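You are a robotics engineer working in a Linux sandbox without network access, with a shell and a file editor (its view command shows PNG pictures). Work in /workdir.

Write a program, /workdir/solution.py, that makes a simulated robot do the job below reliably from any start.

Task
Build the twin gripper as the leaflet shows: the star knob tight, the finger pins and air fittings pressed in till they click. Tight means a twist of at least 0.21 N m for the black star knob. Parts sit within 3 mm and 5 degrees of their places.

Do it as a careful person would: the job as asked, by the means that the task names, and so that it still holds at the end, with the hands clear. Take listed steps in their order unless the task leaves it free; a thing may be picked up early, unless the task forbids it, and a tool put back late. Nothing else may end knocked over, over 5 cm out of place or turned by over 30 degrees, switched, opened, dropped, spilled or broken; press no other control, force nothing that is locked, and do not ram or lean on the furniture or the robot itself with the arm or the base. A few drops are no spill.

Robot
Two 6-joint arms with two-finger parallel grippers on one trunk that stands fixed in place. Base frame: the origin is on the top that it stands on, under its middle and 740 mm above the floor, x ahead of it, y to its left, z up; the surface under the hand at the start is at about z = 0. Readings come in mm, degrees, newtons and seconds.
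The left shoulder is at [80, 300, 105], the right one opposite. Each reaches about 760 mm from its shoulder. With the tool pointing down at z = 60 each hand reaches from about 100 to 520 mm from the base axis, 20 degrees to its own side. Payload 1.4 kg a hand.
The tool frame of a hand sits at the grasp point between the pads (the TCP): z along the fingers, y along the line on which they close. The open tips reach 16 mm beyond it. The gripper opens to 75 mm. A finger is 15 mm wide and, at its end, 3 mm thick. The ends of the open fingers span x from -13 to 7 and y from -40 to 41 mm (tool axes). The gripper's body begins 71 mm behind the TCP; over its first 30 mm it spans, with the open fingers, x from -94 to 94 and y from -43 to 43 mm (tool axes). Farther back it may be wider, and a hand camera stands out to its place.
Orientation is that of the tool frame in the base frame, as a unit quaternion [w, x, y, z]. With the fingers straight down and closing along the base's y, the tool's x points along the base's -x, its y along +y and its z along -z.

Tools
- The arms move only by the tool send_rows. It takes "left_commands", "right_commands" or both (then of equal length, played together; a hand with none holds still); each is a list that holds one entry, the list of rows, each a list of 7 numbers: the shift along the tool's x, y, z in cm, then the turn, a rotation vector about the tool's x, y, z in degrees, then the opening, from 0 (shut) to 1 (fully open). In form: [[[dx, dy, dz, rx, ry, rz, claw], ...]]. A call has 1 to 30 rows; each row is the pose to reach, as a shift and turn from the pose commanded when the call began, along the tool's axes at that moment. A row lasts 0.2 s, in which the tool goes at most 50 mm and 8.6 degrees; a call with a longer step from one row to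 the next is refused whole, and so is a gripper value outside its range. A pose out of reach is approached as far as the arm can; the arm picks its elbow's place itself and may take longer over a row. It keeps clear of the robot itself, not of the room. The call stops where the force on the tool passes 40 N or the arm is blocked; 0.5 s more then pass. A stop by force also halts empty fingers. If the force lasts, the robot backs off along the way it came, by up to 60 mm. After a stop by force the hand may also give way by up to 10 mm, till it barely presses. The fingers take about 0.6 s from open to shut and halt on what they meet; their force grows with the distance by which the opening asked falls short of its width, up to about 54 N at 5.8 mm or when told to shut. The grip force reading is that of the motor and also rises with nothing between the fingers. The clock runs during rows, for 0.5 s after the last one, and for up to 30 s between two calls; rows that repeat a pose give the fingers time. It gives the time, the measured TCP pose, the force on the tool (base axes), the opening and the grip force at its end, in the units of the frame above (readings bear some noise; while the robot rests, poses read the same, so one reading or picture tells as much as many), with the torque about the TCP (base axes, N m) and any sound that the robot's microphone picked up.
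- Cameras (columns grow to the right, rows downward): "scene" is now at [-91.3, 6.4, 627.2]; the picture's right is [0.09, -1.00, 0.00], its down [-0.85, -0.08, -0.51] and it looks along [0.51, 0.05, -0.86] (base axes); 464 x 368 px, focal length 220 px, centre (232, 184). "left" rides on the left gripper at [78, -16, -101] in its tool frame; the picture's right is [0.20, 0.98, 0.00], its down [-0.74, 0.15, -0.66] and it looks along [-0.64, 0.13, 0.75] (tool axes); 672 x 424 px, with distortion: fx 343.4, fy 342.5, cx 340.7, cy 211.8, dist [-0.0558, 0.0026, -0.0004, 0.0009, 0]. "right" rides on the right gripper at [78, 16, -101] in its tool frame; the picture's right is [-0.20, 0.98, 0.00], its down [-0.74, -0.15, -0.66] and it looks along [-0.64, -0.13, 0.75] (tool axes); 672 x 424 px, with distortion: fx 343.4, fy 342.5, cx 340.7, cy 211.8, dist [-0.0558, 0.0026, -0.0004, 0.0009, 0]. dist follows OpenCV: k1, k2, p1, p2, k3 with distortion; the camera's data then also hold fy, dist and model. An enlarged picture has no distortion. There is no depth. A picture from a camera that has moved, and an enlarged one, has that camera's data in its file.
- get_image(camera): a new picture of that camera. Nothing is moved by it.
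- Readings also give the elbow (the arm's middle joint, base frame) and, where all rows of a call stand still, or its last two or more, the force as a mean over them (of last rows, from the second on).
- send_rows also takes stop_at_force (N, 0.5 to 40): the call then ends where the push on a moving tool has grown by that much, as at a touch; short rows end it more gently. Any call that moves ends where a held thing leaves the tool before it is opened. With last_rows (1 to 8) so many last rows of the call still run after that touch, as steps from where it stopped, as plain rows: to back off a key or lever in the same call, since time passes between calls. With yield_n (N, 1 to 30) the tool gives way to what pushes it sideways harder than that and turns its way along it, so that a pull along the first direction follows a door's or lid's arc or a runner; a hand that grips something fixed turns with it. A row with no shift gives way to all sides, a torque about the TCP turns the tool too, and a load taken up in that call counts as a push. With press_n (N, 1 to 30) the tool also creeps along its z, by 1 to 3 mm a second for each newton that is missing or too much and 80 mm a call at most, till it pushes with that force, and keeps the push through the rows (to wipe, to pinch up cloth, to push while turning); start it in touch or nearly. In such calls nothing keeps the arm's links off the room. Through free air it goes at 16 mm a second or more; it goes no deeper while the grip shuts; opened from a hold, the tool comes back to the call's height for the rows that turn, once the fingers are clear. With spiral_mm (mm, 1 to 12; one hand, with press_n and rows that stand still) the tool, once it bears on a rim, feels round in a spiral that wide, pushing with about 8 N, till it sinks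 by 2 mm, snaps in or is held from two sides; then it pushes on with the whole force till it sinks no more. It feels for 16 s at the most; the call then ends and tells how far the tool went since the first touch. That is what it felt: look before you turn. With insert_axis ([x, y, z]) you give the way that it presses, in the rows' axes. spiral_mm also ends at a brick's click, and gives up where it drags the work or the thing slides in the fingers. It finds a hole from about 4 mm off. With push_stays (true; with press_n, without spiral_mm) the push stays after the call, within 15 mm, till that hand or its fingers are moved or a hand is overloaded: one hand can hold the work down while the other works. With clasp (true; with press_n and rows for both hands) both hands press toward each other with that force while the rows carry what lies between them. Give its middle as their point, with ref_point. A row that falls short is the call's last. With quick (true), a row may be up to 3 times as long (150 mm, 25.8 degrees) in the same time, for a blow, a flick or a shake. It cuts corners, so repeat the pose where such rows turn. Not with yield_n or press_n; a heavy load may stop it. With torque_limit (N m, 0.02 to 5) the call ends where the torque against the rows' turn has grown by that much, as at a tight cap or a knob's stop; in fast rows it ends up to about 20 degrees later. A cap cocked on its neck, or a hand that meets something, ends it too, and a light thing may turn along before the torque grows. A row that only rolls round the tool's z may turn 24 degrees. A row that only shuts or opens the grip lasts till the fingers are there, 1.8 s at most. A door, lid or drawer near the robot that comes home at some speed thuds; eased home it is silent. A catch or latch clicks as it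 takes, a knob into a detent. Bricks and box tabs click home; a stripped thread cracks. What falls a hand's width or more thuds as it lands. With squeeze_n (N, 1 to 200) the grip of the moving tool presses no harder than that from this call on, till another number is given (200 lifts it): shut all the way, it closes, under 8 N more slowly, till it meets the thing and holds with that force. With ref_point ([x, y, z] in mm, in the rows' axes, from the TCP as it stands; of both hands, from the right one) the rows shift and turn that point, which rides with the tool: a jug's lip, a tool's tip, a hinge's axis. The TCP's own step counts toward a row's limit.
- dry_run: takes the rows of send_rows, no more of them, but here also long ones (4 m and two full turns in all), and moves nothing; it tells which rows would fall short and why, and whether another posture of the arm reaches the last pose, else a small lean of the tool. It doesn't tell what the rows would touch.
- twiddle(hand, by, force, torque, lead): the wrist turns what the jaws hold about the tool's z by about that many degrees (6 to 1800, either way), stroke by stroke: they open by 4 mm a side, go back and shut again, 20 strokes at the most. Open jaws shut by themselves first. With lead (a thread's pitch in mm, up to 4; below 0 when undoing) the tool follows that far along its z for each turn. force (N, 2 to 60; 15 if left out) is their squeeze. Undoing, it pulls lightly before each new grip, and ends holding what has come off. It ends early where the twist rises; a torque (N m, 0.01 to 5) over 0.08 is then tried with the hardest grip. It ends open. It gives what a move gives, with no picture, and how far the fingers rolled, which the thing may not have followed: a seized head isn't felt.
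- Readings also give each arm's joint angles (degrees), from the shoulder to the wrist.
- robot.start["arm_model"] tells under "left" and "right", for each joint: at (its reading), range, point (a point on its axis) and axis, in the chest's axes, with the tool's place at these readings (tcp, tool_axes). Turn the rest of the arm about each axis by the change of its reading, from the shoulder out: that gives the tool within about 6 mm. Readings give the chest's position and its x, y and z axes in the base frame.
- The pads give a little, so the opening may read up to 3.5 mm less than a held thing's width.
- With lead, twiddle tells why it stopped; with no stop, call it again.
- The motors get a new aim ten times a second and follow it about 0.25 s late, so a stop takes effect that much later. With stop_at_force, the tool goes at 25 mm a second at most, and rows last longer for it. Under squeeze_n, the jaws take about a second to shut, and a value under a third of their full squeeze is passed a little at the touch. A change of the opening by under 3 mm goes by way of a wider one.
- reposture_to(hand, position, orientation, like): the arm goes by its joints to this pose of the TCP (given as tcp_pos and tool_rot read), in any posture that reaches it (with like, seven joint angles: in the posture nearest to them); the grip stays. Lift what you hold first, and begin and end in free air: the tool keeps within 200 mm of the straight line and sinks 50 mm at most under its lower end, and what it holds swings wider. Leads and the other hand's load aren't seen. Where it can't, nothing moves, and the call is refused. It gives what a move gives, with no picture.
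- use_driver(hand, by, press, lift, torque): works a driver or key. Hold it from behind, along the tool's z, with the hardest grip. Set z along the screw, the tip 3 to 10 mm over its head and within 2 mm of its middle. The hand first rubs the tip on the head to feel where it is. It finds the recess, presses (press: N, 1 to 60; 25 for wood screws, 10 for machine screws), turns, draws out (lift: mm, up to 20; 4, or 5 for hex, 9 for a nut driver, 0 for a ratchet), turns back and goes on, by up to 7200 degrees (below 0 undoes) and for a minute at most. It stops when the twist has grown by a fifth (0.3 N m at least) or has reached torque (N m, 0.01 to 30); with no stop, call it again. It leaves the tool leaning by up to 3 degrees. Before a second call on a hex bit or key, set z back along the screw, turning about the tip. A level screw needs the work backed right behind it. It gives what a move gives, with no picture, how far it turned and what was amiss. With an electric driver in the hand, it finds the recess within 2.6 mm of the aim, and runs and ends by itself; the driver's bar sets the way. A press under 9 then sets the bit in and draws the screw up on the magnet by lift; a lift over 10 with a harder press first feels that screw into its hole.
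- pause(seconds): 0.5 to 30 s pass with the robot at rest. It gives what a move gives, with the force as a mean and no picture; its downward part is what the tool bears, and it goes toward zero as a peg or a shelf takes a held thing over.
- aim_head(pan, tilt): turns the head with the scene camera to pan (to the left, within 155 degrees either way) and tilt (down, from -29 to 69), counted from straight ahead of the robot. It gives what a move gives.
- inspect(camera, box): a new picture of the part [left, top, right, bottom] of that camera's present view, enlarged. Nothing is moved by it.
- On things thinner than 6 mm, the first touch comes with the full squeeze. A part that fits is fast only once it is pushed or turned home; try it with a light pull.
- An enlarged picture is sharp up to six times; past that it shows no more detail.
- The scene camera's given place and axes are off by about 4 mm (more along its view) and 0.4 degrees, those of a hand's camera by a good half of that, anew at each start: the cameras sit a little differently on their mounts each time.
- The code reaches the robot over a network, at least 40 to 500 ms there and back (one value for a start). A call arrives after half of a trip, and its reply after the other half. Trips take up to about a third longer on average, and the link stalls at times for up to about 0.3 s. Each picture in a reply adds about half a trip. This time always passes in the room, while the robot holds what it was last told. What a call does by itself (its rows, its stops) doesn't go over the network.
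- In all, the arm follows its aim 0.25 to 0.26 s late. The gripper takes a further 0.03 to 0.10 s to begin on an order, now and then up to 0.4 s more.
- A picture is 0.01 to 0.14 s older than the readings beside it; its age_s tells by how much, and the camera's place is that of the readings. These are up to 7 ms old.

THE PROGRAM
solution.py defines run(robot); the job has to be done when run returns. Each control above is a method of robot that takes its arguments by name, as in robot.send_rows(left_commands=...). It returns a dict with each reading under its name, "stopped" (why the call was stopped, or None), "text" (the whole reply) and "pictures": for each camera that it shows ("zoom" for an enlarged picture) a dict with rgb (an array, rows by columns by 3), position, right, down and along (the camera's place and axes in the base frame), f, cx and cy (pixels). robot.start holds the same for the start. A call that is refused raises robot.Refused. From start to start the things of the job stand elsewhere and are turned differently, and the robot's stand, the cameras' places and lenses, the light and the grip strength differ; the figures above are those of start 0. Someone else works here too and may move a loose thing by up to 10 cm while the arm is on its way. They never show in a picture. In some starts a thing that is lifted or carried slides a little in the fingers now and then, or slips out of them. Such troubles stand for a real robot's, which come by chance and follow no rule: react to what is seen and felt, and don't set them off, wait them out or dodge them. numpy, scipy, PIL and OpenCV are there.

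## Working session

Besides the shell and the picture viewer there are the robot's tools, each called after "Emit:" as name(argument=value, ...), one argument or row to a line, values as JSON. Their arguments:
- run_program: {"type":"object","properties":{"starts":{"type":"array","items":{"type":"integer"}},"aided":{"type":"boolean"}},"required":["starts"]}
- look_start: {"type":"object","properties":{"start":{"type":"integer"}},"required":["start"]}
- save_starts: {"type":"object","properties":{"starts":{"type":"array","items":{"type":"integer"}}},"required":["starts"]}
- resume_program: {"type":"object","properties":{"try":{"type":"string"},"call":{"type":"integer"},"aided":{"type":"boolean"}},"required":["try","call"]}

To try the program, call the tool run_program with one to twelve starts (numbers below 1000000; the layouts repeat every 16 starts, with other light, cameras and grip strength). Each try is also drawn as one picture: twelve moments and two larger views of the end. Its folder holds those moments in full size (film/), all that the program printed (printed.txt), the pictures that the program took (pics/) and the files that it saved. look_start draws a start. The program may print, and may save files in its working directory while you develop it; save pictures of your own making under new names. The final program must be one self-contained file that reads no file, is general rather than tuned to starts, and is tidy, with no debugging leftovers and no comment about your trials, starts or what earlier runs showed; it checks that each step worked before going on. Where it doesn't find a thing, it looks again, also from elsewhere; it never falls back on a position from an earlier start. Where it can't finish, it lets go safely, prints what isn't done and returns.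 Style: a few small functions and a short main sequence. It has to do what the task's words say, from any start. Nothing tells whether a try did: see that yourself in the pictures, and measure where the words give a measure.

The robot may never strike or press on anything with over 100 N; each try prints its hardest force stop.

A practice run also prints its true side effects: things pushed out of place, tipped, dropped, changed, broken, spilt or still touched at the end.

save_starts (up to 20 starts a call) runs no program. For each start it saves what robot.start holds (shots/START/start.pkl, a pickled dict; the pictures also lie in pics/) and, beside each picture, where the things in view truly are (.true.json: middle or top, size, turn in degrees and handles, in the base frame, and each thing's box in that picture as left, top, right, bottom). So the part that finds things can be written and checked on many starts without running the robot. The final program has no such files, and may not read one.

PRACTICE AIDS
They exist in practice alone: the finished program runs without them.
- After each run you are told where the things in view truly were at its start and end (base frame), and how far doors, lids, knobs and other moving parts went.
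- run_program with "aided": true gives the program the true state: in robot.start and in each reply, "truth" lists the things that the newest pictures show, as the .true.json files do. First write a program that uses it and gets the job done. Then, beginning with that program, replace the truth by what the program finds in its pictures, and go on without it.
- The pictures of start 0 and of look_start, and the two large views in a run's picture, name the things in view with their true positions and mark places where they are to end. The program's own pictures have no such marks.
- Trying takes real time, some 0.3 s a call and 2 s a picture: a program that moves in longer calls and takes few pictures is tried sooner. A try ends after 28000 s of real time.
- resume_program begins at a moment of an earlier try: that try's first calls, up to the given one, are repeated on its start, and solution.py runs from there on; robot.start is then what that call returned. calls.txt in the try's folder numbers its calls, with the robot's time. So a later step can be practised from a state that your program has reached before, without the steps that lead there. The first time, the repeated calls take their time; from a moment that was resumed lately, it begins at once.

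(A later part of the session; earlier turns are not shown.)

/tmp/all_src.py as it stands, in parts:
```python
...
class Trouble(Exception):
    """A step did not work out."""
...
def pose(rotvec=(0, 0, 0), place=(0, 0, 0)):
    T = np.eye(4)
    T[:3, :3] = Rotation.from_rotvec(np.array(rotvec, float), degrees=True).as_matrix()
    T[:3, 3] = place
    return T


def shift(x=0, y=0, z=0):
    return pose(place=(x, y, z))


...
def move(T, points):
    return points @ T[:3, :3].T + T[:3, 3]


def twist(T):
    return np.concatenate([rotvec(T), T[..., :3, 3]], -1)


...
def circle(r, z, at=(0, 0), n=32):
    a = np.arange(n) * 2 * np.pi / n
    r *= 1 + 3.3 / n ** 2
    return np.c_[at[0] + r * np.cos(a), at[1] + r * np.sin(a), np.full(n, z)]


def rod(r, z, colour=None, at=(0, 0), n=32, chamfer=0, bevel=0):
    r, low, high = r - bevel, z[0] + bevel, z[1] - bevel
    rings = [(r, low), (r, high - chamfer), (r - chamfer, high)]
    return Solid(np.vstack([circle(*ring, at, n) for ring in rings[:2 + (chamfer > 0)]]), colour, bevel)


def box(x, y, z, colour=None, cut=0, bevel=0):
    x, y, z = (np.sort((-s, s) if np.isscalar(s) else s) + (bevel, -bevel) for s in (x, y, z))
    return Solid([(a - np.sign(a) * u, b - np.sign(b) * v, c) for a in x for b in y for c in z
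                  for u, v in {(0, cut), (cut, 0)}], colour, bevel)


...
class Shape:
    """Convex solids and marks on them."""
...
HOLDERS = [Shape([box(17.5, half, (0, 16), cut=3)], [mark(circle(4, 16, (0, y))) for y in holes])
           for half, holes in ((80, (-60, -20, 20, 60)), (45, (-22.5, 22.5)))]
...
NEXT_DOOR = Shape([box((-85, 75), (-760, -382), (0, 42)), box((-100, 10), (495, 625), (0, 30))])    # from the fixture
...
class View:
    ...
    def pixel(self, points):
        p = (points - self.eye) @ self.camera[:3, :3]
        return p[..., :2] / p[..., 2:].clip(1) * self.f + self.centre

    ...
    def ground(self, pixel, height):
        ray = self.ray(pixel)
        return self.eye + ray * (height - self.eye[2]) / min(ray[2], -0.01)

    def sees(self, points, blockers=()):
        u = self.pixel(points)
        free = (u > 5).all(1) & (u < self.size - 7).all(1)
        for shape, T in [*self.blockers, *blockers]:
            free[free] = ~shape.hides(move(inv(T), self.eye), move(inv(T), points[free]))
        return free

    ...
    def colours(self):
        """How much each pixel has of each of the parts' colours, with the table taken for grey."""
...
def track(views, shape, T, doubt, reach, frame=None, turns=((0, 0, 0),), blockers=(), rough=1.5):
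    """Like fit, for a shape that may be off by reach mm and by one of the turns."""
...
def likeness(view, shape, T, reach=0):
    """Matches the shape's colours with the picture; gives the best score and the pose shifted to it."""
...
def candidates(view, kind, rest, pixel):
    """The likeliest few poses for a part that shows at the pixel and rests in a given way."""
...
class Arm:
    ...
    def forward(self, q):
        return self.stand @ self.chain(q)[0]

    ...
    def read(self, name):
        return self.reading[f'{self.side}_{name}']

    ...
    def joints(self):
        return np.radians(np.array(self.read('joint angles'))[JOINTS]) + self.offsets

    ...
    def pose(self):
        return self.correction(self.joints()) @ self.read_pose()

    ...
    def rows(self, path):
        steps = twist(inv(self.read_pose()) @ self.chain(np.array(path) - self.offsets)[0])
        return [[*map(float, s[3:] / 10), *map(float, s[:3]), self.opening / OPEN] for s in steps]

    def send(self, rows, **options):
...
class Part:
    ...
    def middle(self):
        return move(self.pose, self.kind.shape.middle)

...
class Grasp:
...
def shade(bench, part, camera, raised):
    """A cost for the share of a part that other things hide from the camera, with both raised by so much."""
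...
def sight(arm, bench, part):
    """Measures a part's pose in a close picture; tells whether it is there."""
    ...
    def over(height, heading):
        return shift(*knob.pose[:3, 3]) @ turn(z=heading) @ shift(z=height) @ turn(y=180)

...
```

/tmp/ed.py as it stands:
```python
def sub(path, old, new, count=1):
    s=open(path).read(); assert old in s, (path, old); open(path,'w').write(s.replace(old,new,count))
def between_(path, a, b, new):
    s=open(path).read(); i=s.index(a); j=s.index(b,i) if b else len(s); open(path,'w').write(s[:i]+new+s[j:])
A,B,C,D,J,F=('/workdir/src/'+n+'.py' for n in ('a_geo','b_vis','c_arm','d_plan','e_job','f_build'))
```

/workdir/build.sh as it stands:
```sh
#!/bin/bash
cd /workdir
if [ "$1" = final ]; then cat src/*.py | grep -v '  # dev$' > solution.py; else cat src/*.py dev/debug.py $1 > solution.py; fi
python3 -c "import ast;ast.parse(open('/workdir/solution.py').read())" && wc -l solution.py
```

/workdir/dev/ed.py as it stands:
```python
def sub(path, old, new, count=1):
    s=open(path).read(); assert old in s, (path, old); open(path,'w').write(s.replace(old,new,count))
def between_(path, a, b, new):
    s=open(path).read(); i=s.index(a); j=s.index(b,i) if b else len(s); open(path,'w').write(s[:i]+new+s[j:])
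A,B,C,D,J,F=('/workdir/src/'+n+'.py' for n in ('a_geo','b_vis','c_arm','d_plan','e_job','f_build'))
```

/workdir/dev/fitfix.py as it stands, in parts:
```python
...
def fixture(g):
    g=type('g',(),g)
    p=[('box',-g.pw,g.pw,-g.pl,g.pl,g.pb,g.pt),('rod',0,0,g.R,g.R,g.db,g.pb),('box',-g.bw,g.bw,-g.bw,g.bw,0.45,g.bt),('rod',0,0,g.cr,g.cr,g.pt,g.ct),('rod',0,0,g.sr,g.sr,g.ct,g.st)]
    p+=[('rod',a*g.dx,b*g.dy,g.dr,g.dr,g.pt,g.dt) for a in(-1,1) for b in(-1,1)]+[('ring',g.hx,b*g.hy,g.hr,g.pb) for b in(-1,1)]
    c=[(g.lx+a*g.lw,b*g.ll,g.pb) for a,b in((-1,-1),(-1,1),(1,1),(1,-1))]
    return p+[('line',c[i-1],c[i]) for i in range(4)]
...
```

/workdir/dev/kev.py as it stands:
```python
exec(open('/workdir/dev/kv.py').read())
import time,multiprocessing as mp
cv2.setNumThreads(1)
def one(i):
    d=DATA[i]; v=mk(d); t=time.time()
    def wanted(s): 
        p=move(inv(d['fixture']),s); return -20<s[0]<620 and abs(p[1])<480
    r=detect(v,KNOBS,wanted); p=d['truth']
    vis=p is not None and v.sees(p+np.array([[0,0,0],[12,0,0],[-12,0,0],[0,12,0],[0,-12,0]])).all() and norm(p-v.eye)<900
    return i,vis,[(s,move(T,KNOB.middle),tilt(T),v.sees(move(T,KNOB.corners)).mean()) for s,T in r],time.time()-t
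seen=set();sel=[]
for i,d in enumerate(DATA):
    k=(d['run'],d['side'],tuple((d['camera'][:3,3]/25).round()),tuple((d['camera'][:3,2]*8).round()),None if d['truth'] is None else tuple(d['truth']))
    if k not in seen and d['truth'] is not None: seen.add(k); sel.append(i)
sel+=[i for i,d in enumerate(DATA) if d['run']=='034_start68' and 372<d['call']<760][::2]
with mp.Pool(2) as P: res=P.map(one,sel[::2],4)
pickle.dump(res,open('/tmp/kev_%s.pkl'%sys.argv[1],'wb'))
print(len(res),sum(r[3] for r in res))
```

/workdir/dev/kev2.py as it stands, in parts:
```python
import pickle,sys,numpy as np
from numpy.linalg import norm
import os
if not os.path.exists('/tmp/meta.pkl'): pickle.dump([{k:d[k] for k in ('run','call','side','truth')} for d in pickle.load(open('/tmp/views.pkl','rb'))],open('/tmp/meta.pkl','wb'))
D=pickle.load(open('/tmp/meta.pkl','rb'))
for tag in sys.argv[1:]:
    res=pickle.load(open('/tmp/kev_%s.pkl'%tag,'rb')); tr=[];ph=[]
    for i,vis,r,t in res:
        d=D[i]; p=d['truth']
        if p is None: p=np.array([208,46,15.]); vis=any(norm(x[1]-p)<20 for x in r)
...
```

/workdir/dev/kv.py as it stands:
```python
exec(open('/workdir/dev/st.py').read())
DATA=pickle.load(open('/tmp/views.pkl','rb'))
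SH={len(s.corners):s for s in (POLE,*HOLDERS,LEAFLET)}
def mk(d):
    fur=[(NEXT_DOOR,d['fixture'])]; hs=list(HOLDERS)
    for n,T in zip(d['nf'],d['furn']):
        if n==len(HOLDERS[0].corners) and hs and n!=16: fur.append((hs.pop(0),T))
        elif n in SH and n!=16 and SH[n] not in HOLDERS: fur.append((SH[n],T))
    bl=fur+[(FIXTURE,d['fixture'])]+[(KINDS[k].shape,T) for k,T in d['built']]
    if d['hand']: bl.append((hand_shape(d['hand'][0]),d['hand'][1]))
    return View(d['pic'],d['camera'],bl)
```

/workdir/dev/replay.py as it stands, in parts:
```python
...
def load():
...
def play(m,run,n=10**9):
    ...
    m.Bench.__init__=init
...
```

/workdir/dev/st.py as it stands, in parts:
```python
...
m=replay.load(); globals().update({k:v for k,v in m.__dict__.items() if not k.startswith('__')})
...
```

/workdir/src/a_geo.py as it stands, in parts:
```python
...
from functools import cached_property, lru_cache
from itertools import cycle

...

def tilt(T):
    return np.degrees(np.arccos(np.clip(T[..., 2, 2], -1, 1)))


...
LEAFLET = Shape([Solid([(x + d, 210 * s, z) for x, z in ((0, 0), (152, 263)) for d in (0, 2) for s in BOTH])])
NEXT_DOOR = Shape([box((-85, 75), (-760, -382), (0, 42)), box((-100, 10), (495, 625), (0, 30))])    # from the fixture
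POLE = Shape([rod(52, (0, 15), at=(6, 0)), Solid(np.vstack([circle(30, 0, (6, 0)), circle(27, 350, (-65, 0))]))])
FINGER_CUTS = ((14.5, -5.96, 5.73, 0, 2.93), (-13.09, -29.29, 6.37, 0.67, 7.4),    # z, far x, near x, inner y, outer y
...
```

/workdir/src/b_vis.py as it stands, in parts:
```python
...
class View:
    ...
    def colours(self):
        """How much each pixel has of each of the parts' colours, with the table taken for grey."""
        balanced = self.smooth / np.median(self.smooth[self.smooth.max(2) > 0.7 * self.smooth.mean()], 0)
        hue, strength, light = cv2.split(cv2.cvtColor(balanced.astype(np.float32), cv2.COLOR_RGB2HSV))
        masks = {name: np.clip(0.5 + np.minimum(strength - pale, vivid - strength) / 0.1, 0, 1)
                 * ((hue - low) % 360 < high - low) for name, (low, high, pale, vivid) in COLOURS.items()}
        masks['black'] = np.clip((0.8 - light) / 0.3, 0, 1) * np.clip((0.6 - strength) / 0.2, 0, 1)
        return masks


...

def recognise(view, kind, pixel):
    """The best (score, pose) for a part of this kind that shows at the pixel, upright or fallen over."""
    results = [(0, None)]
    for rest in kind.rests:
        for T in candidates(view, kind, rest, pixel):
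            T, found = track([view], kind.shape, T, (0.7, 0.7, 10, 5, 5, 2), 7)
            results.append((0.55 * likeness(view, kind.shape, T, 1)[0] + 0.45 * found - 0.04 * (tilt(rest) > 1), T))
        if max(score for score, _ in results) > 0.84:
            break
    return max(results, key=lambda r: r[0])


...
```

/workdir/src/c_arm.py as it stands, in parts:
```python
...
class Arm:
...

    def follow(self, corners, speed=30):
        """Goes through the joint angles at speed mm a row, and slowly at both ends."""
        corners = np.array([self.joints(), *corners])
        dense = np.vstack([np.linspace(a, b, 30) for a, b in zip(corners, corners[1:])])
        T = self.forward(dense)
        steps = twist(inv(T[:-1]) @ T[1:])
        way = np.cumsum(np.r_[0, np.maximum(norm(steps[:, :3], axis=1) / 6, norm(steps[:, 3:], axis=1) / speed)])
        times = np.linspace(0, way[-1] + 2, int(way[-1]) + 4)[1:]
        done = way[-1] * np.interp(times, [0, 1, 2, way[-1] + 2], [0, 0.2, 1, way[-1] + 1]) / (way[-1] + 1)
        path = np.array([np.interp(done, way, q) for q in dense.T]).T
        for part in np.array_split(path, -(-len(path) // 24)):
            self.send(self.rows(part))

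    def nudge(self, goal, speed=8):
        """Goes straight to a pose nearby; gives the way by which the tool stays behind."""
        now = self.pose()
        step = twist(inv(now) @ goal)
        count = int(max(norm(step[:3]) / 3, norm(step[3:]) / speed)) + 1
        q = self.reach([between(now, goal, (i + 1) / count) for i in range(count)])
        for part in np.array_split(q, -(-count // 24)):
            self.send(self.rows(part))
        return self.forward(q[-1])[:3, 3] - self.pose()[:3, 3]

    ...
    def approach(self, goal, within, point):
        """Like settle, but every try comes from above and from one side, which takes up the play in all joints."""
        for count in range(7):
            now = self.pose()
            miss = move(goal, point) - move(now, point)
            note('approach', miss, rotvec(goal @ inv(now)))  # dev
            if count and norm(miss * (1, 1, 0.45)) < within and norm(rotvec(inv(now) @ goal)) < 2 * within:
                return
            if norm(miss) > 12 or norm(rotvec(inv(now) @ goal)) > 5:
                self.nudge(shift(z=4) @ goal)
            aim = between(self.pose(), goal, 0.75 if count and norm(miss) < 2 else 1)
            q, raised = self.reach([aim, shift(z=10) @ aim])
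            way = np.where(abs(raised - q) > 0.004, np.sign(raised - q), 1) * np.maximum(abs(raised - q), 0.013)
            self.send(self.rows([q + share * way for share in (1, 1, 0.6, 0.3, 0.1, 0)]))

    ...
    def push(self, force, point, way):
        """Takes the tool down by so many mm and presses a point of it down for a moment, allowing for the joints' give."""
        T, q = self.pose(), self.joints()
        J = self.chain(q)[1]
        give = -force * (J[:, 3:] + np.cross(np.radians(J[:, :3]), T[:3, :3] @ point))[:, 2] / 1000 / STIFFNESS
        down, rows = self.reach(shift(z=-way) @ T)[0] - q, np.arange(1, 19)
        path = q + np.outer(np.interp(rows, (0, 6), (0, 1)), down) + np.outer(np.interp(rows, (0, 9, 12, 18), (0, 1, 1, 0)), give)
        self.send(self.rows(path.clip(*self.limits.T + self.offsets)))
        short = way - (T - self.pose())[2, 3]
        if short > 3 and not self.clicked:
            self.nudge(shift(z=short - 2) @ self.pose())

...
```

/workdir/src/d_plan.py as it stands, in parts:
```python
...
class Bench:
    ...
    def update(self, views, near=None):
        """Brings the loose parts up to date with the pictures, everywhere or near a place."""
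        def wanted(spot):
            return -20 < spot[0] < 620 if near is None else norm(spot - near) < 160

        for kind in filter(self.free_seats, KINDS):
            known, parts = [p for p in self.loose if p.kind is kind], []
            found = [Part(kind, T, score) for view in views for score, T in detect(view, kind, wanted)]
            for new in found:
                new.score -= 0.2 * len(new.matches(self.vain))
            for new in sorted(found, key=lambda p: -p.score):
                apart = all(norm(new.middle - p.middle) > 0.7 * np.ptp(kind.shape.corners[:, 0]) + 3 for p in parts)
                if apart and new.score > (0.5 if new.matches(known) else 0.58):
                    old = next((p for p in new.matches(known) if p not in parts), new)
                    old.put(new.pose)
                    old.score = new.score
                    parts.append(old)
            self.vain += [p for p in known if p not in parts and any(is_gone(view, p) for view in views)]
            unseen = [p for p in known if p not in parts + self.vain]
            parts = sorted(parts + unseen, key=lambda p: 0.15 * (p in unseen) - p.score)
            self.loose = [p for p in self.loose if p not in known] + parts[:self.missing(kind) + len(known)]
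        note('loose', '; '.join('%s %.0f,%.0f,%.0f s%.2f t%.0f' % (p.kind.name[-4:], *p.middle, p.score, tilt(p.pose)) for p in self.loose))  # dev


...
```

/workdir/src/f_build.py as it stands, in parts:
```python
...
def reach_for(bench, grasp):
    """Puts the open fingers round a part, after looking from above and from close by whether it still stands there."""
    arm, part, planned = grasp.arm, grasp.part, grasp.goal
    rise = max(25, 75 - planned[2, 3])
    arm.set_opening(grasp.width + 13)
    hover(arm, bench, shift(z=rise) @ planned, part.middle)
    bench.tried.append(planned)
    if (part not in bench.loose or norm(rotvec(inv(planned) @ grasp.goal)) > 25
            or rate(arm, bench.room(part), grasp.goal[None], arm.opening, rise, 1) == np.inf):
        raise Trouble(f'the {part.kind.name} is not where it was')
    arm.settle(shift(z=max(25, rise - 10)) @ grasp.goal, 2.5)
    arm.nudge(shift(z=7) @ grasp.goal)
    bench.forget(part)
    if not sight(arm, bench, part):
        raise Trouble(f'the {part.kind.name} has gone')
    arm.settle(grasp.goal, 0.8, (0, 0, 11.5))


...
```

```bash
cd /workdir; export OMP_NUM_THREADS=1 OPENBLAS_NUM_THREADS=1; python3 - <<'E'
exec(open('dev/ed.py').read())
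sub(B,"""        masks['black'] = np.clip((0.8 - light) / 0.3, 0, 1) * np.clip((0.6 - strength) / 0.2, 0, 1)
""","""        patch = np.ones((int(40 * self.f / self.eye[2]),) * 2, np.uint8)
        table = cv2.morphologyEx(light, cv2.MORPH_CLOSE, patch).clip(0.35, 1)      # its brightness, shadows included
        masks['black'] = np.clip((0.8 - light / table) / 0.3, 0, 1) * np.clip((0.6 - strength) / 0.2, 0, 1)
""")
sub(A,"""NEXT_DOOR = Shape([box((-85, 75), (-760, -382), (0, 42)), box((-100, 10), (495, 625), (0, 30))])    # from the fixture
""","""NEXT_DOOR = Shape([rod(29, (0, 42), at=(-45, -410)), box((-85, 75), (-850, -465), (0, 42)),     # in the fixture's frame
                   box((-100, 10), (495, 625), (0, 30))])
""")
E
(time timeout 1500 python3 dev/kev.py new) 2>&1 | tail -5; python3 dev/kev2.py new | sed 's/np.float[0-9]*//g'
```

```text
172 1069.01145029068

real	8m57.665s
user	17m38.312s
sys	0m3.627s
new true 55 [0.   0.   0.6  0.69 0.76] >.58: 40 >.63: 35 low [(0, '58', 51), (0, '61', 304), (0, '61', 373), (0, '62', 272), (0, '63', 465), (0, '66', 727), (0, '67', 599), (0, '69', 585), (0, '69', 651), (0, '76', 479), (0, '76', 587), (0, '76', 665), ((0.52), '69', 929), ((0.54), '76', 439), ((0.55), '68', 639)]
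  phantoms>.5: 39 ((0.72),'67',599,(302,293),89,(1.0)) ((0.64),'68',179,(242,10),179,(0.5)) ((0.62),'58',51,(22,-68),90,(0.6)) ((0.61),'72',126,(215,-39),90,(0.3)) ((0.59),'54',109,(220,-62),89,(1.0)) ((0.58),'67',118,(247,73),44,(1.0)) ((0.58),'53',315,(294,128),45,(0.3)) ((0.57),'72',205,(195,-23),89,(0.5)) ((0.57),'68',381,(232,-76),89,(0.5)) ((0.56),'76',469,(251,168),89,(0.6)) ((0.56),'68',718,(257,-94),89,(0.4)) ((0.56),'67',370,(224,-113),44,(1.0)) ((0.56),'63',465,(85,206),89,(0.7)) ((0.55),'68',604,(88,-219),89,(0.4)) ((0.55),'66',444,(79,216),89,(0.5)) ((0.54),'68',674,(236,-77),90,(0.9)) ((0.54),'67',69,(241,-27),89,(0.5)) ((0.53),'76',200,(373,-144),89,(1.0)) ((0.53),'68',578,(240,-74),90,(0.3)) ((0.53),'68',116,(238,-79),89,(0.9)) ((0.53),'67',370,(224,-114),44,(1.0)) ((0.53),'66',625,(69,-345),90,(1.0)) ((0.53),'66',625,(6,-54),90,(0.6)) ((0.53),'66',480,(87,228),90,(0.5)) ((0.53),'61',304,(284,-221),44,(1.0)) ((0.53),'58',51,(278,50),179,(0.9))
```

```bash
cd /workdir; cat > dev/kshow.py <<'E'
exec(open('/workdir/dev/kv.py').read())
res=pickle.load(open('/tmp/kev_%s.pkl'%sys.argv[1],'rb')); low=[];ph=[]
for i,vis,r,t in res:
    d=DATA[i]; p=d['truth']
    if p is None: p=np.array([208,46,15.]); vis=any(norm(x[1]-p)<20 for x in r)
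    s=max([x[0] for x in r if norm(x[1]-p)<20] or [0])
    if vis and s<.62: low.append((s,i,p))
    ph+=[(x[0],i,x[1]) for x in r if norm(x[1]-p)>35]
ph.sort(key=lambda x:-x[0]); items=low[:20]+[None]*(20-len(low[:20]))+ph[:30]
S=120; im=np.zeros((S*5,S*10,3),np.uint8)
for k,it in enumerate(items):
    if it is None: continue
    s,i,p=it; d=DATA[i]; v=mk(d); u=v.pixel(p); r=45*v.f/norm(p-v.eye)
    c=cv2.resize(cv2.getRectSubPix(v.smooth,(int(2*r),int(2*r)),tuple(map(float,u))),(S,S)); c=(255*(c/255)**.6).astype(np.uint8).copy()
    cv2.putText(c,'%.2f %s %d'%(s,d['run'][-2:],d['call']),(0,10),0,.38,(255,0,0)); cv2.circle(c,(S//2,S//2),20,(0,255,0))
    im[k//10*S:k//10*S+S,k%10*S:k%10*S+S]=c
cv2.imwrite('/tmp/m.png',im[...,::-1])
E
python3 dev/kshow.py new
```

```text
(no output)
```

View /tmp/m.png

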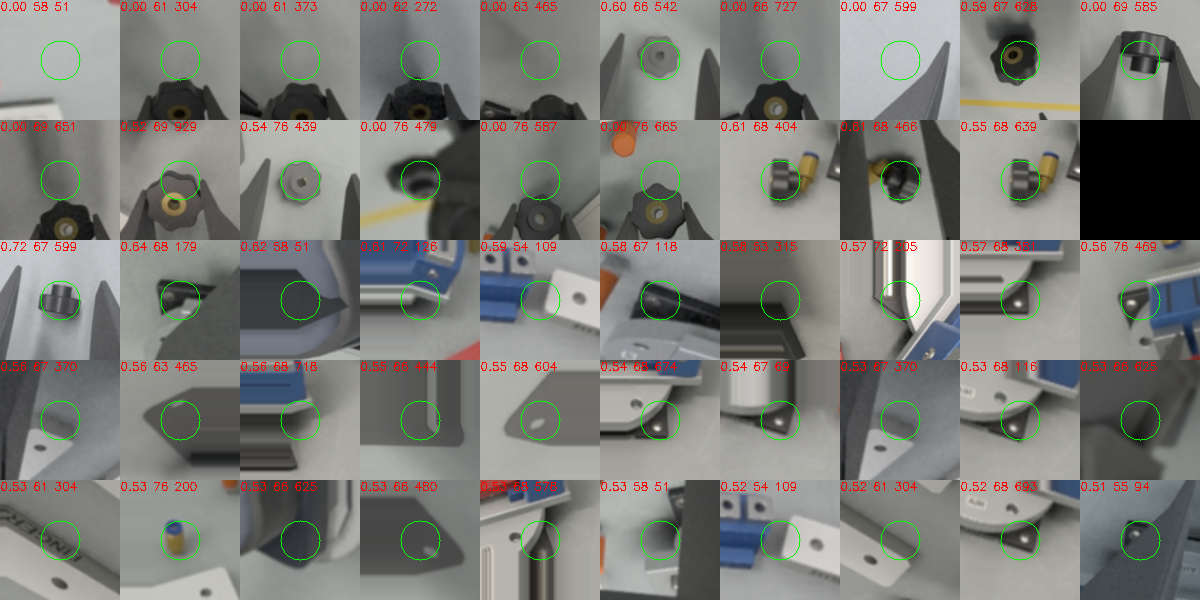

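```bash
cd /workdir; python3 - <<'E'
exec(open('dev/ed.py').read())
between_(B,'def recognise(','','''def floors(view, shape, pixel):
    """The heights on which a part may rest that shows at the pixel: that of the table, of a holder, both or none."""
    low, high = view.ground(pixel, 0.4 * shape.middle[2]), view.ground(pixel, 23)
    on_holder = any((abs(move(inv(T), high)) < other.corners.max(0))[:2].all() for other, T in view.blockers if other in HOLDERS)
    return [z for z, free in zip((0, 16), view.sees(np.array([low, high])) & (True, on_holder)) if free]


def recognise(view, kind, pixel):
    """The best (score, pose) for a part of this kind that shows at the pixel, upright or fallen over."""
    shape, results = kind.shape, [(0, None)]
    for floor, rest in product(floors(view, shape, pixel), kind.rests):
        for T in candidates(view, kind, shift(z=floor) @ rest, pixel):
            T, found = track([view], shape, T, (0.7, 0.7, 10, 5, 5, 2), 7)
            doubt = 0.04 * (tilt(rest) > 1) + 0.005 * floor + 0.2 * (~view.sees(move(T, shape.corners))).mean()
            results.append((0.55 * likeness(view, shape, T, 1)[0] + 0.45 * found - doubt, T))
        if max(score for score, _ in results) > 0.84:
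            break
    return max(results, key=lambda r: r[0])


def detect(view, kind, wanted):
    """All (score, pose) of loose parts of this kind in the picture whose places are wanted."""
    shape, results = kind.shape, []
    for colour in shape.colours:
        mask = cv2.morphologyEx((view.colours[colour] > 0.6).astype(np.uint8), cv2.MORPH_OPEN, np.ones((2, 2)))
        _, _, stats, centres = cv2.connectedComponentsWithStats(mask)
        for area, pixel in zip(stats[1:, cv2.CC_STAT_AREA], centres[1:]):
            spot = view.ground(pixel, shape.middle[2])
            size = area * (norm(spot - view.eye) / view.f) ** 2 / np.ptp(shape.corners, axis=0).prod() ** (2 / 3)
            fresh = all(score < 0.7 or norm(spot - move(T, shape.middle)) > 15 for score, T in results)
            if (0.2 if colour == 'black' else 0.05) < size < 7 and fresh and wanted(spot):
                results.append(recognise(view, kind, pixel))
    return [r for r in results if r[0] > 0.4]
''')
sub(A,'from itertools import cycle','from itertools import cycle, product')
sub(D,"return -20 < spot[0] < 620 if near is None else norm(spot - near) < 160","return -20 < spot[0] < 620 and abs(spot[1] - self.fixture[1, 3]) < 540 if near is None else norm(spot - near) < 160")
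sub(D,"old.score = new.score","old.score = max(new.score, old.score - 0.03)")
sub(C,'''    def follow(self, corners, speed=30):''','''    def play(self, path):
        """Goes through the joint angles row by row, with more rows where a step would be too long."""
        path = np.array([self.joints(), *path])
        T = self.forward(path)
        counts = pace(T, 7.5, 45).astype(int) + 1
        path = np.vstack([np.linspace(a, b, n + 1)[1:] for a, b, n in zip(path, path[1:], counts)])
        for part in np.array_split(path, -(-len(path) // 24)):
            self.send(self.rows(part))

    def follow(self, corners, speed=30):''')
sub(C,'''        T = self.forward(path)
        counts = pace(T, 7.5, 45).astype(int) + 1
''','''        counts = pace(self.forward(path), 7.5, 45).astype(int) + 1
''')
sub(C,'''        T = self.forward(dense)
        steps = twist(inv(T[:-1]) @ T[1:])
        way = np.cumsum(np.r_[0, np.maximum(norm(steps[:, :3], axis=1) / 6, norm(steps[:, 3:], axis=1) / speed)])
''','''        way = np.cumsum(np.r_[0, pace(self.forward(dense), 6, 30)])
''')
sub(C,'''    def follow(self, corners, speed=30):
        """Goes through the joint angles at speed mm a row, and slowly at both ends."""''','''    def follow(self, corners):
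        """Goes through the joint angles at an even speed, and slowly at both ends."""''')
sub(C,'''        path = np.array([np.interp(done, way, q) for q in dense.T]).T
        for part in np.array_split(path, -(-len(path) // 24)):
            self.send(self.rows(part))
''','''        self.play(np.array([np.interp(done, way, q) for q in dense.T]).T)
''')
sub(C,'''        step = twist(inv(now) @ goal)
        count = int(max(norm(step[:3]) / 3, norm(step[3:]) / speed)) + 1
''','''        count = int(pace(np.array([now, goal]), 3, speed)[0]) + 1
''')
sub(C,'''        for part in np.array_split(q, -(-count // 24)):
            self.send(self.rows(part))
''','''        self.play(q)
''')
sub(C,"self.send(self.rows([q + share * way for share in (1, 1, 0.6, 0.3, 0.1, 0)]))","self.play([q + share * way for share in (1, 1, 0.6, 0.3, 0.1, 0)])")
sub(C,"self.send(self.rows(path.clip(*self.limits.T + self.offsets)))","self.play(path.clip(*self.limits.T + self.offsets))")
sub(A,'''def tilt(T):''','''def pace(poses, angle, length):
    """How many steps of such an angle or length lie between each pose and the next."""
    steps = twist(inv(poses[:-1]) @ poses[1:])
    return np.maximum(norm(steps[:, :3], axis=1) / angle, norm(steps[:, 3:], axis=1) / length)


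def tilt(T):''')
sub(F,'''    if not sight(arm, bench, part):
        raise Trouble(f'the {part.kind.name} has gone')''','''    if not sight(arm, bench, part) and shade(bench, part, arm.pose() @ arm.mount, 0) < 12:
        raise Trouble(f'the {part.kind.name} has gone')''')
E
grep -n "follow(" src/*.py; export OMP_NUM_THREADS=1 OPENBLAS_NUM_THREADS=1; (time timeout 1500 python3 dev/kev.py new2) 2>&1 | tail -5; python3 dev/kev2.py new2 | sed 's/np.float[0-9]*//g'
```

```text
src/c_arm.py:144:    def follow(self, corners):
src/d_plan.py:139:    arm.follow(corners[1:])
src/e_job.py:53:        arm.follow(arm.reach([arm.stance(outward, 250, 200, 20) for outward in (10, 105)] + [arm.stance(105, 470, 200, 30)]))
src/e_job.py:58:        arm.follow(arm.reach([arm.stance(105, 250, 200, 20), arm.stance(*REST)]))
172 704.2871146202087

real	5m57.654s
user	11m35.754s
sys	0m3.556s
new2 true 55 [0.   0.   0.6  0.68 0.76] >.58: 40 >.63: 34 low [(0, '58', 51), (0, '61', 304), (0, '61', 373), (0, '62', 272), (0, '63', 465), (0, '66', 727), (0, '67', 599), (0, '69', 585), (0, '69', 651), (0, '76', 479), (0, '76', 587), (0, '76', 665), ((0.48), '69', 929), ((0.54), '76', 439), ((0.55), '68', 639)]
  phantoms>.5: 15 ((0.72),'67',599,(302,293),89,(1.0)) ((0.59),'54',109,(220,-62),89,(1.0)) ((0.58),'67',118,(247,73),44,(1.0)) ((0.56),'67',370,(224,-113),44,(1.0)) ((0.54),'58',51,(22,-68),90,(0.6)) ((0.53),'76',200,(373,-144),89,(1.0)) ((0.53),'66',625,(69,-345),90,(1.0)) ((0.53),'61',304,(284,-221),44,(1.0)) ((0.52),'68',674,(236,-77),90,(0.9)) ((0.51),'68',116,(238,-79),89,(0.9)) ((0.51),'68',116,(30,-378),90,(1.0)) ((0.51),'63',465,(85,206),89,(0.7)) ((0.51),'59',156,(198,6),46,(1.0)) ((0.51),'58',51,(278,50),179,(0.9)) ((0.51),'55',94,(288,-273),44,(1.0)) ((0.5),'76',394,(373,-144),90,(1.0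)) ((0.49),'68',693,(30,-378),90,(1.0)) ((0.49),'67',599,(296,230),90,(1.0)) ((0.49),'63',189,(158,0),90,(1.0)) ((0.48),'72',126,(215,-39),90,(0.3)) ((0.48),'69',929,(300,5),89,(0.9)) ((0.48),'68',693,(228,-73),90,(0.8)) ((0.48),'68',635,(232,-74),89,(0.8)) ((0.48),'68',635,(30,-378),90,(1.0)) ((0.48),'68',616,(237,-77),90,(0.9)) ((0.48),'68',381,(232,-76),89,(0.5))
```

```bash
cd /workdir; mkdir -p bak/v8 && cp src/*.py bak/v8/; ./build.sh
```

```text
1584 solution.py
```

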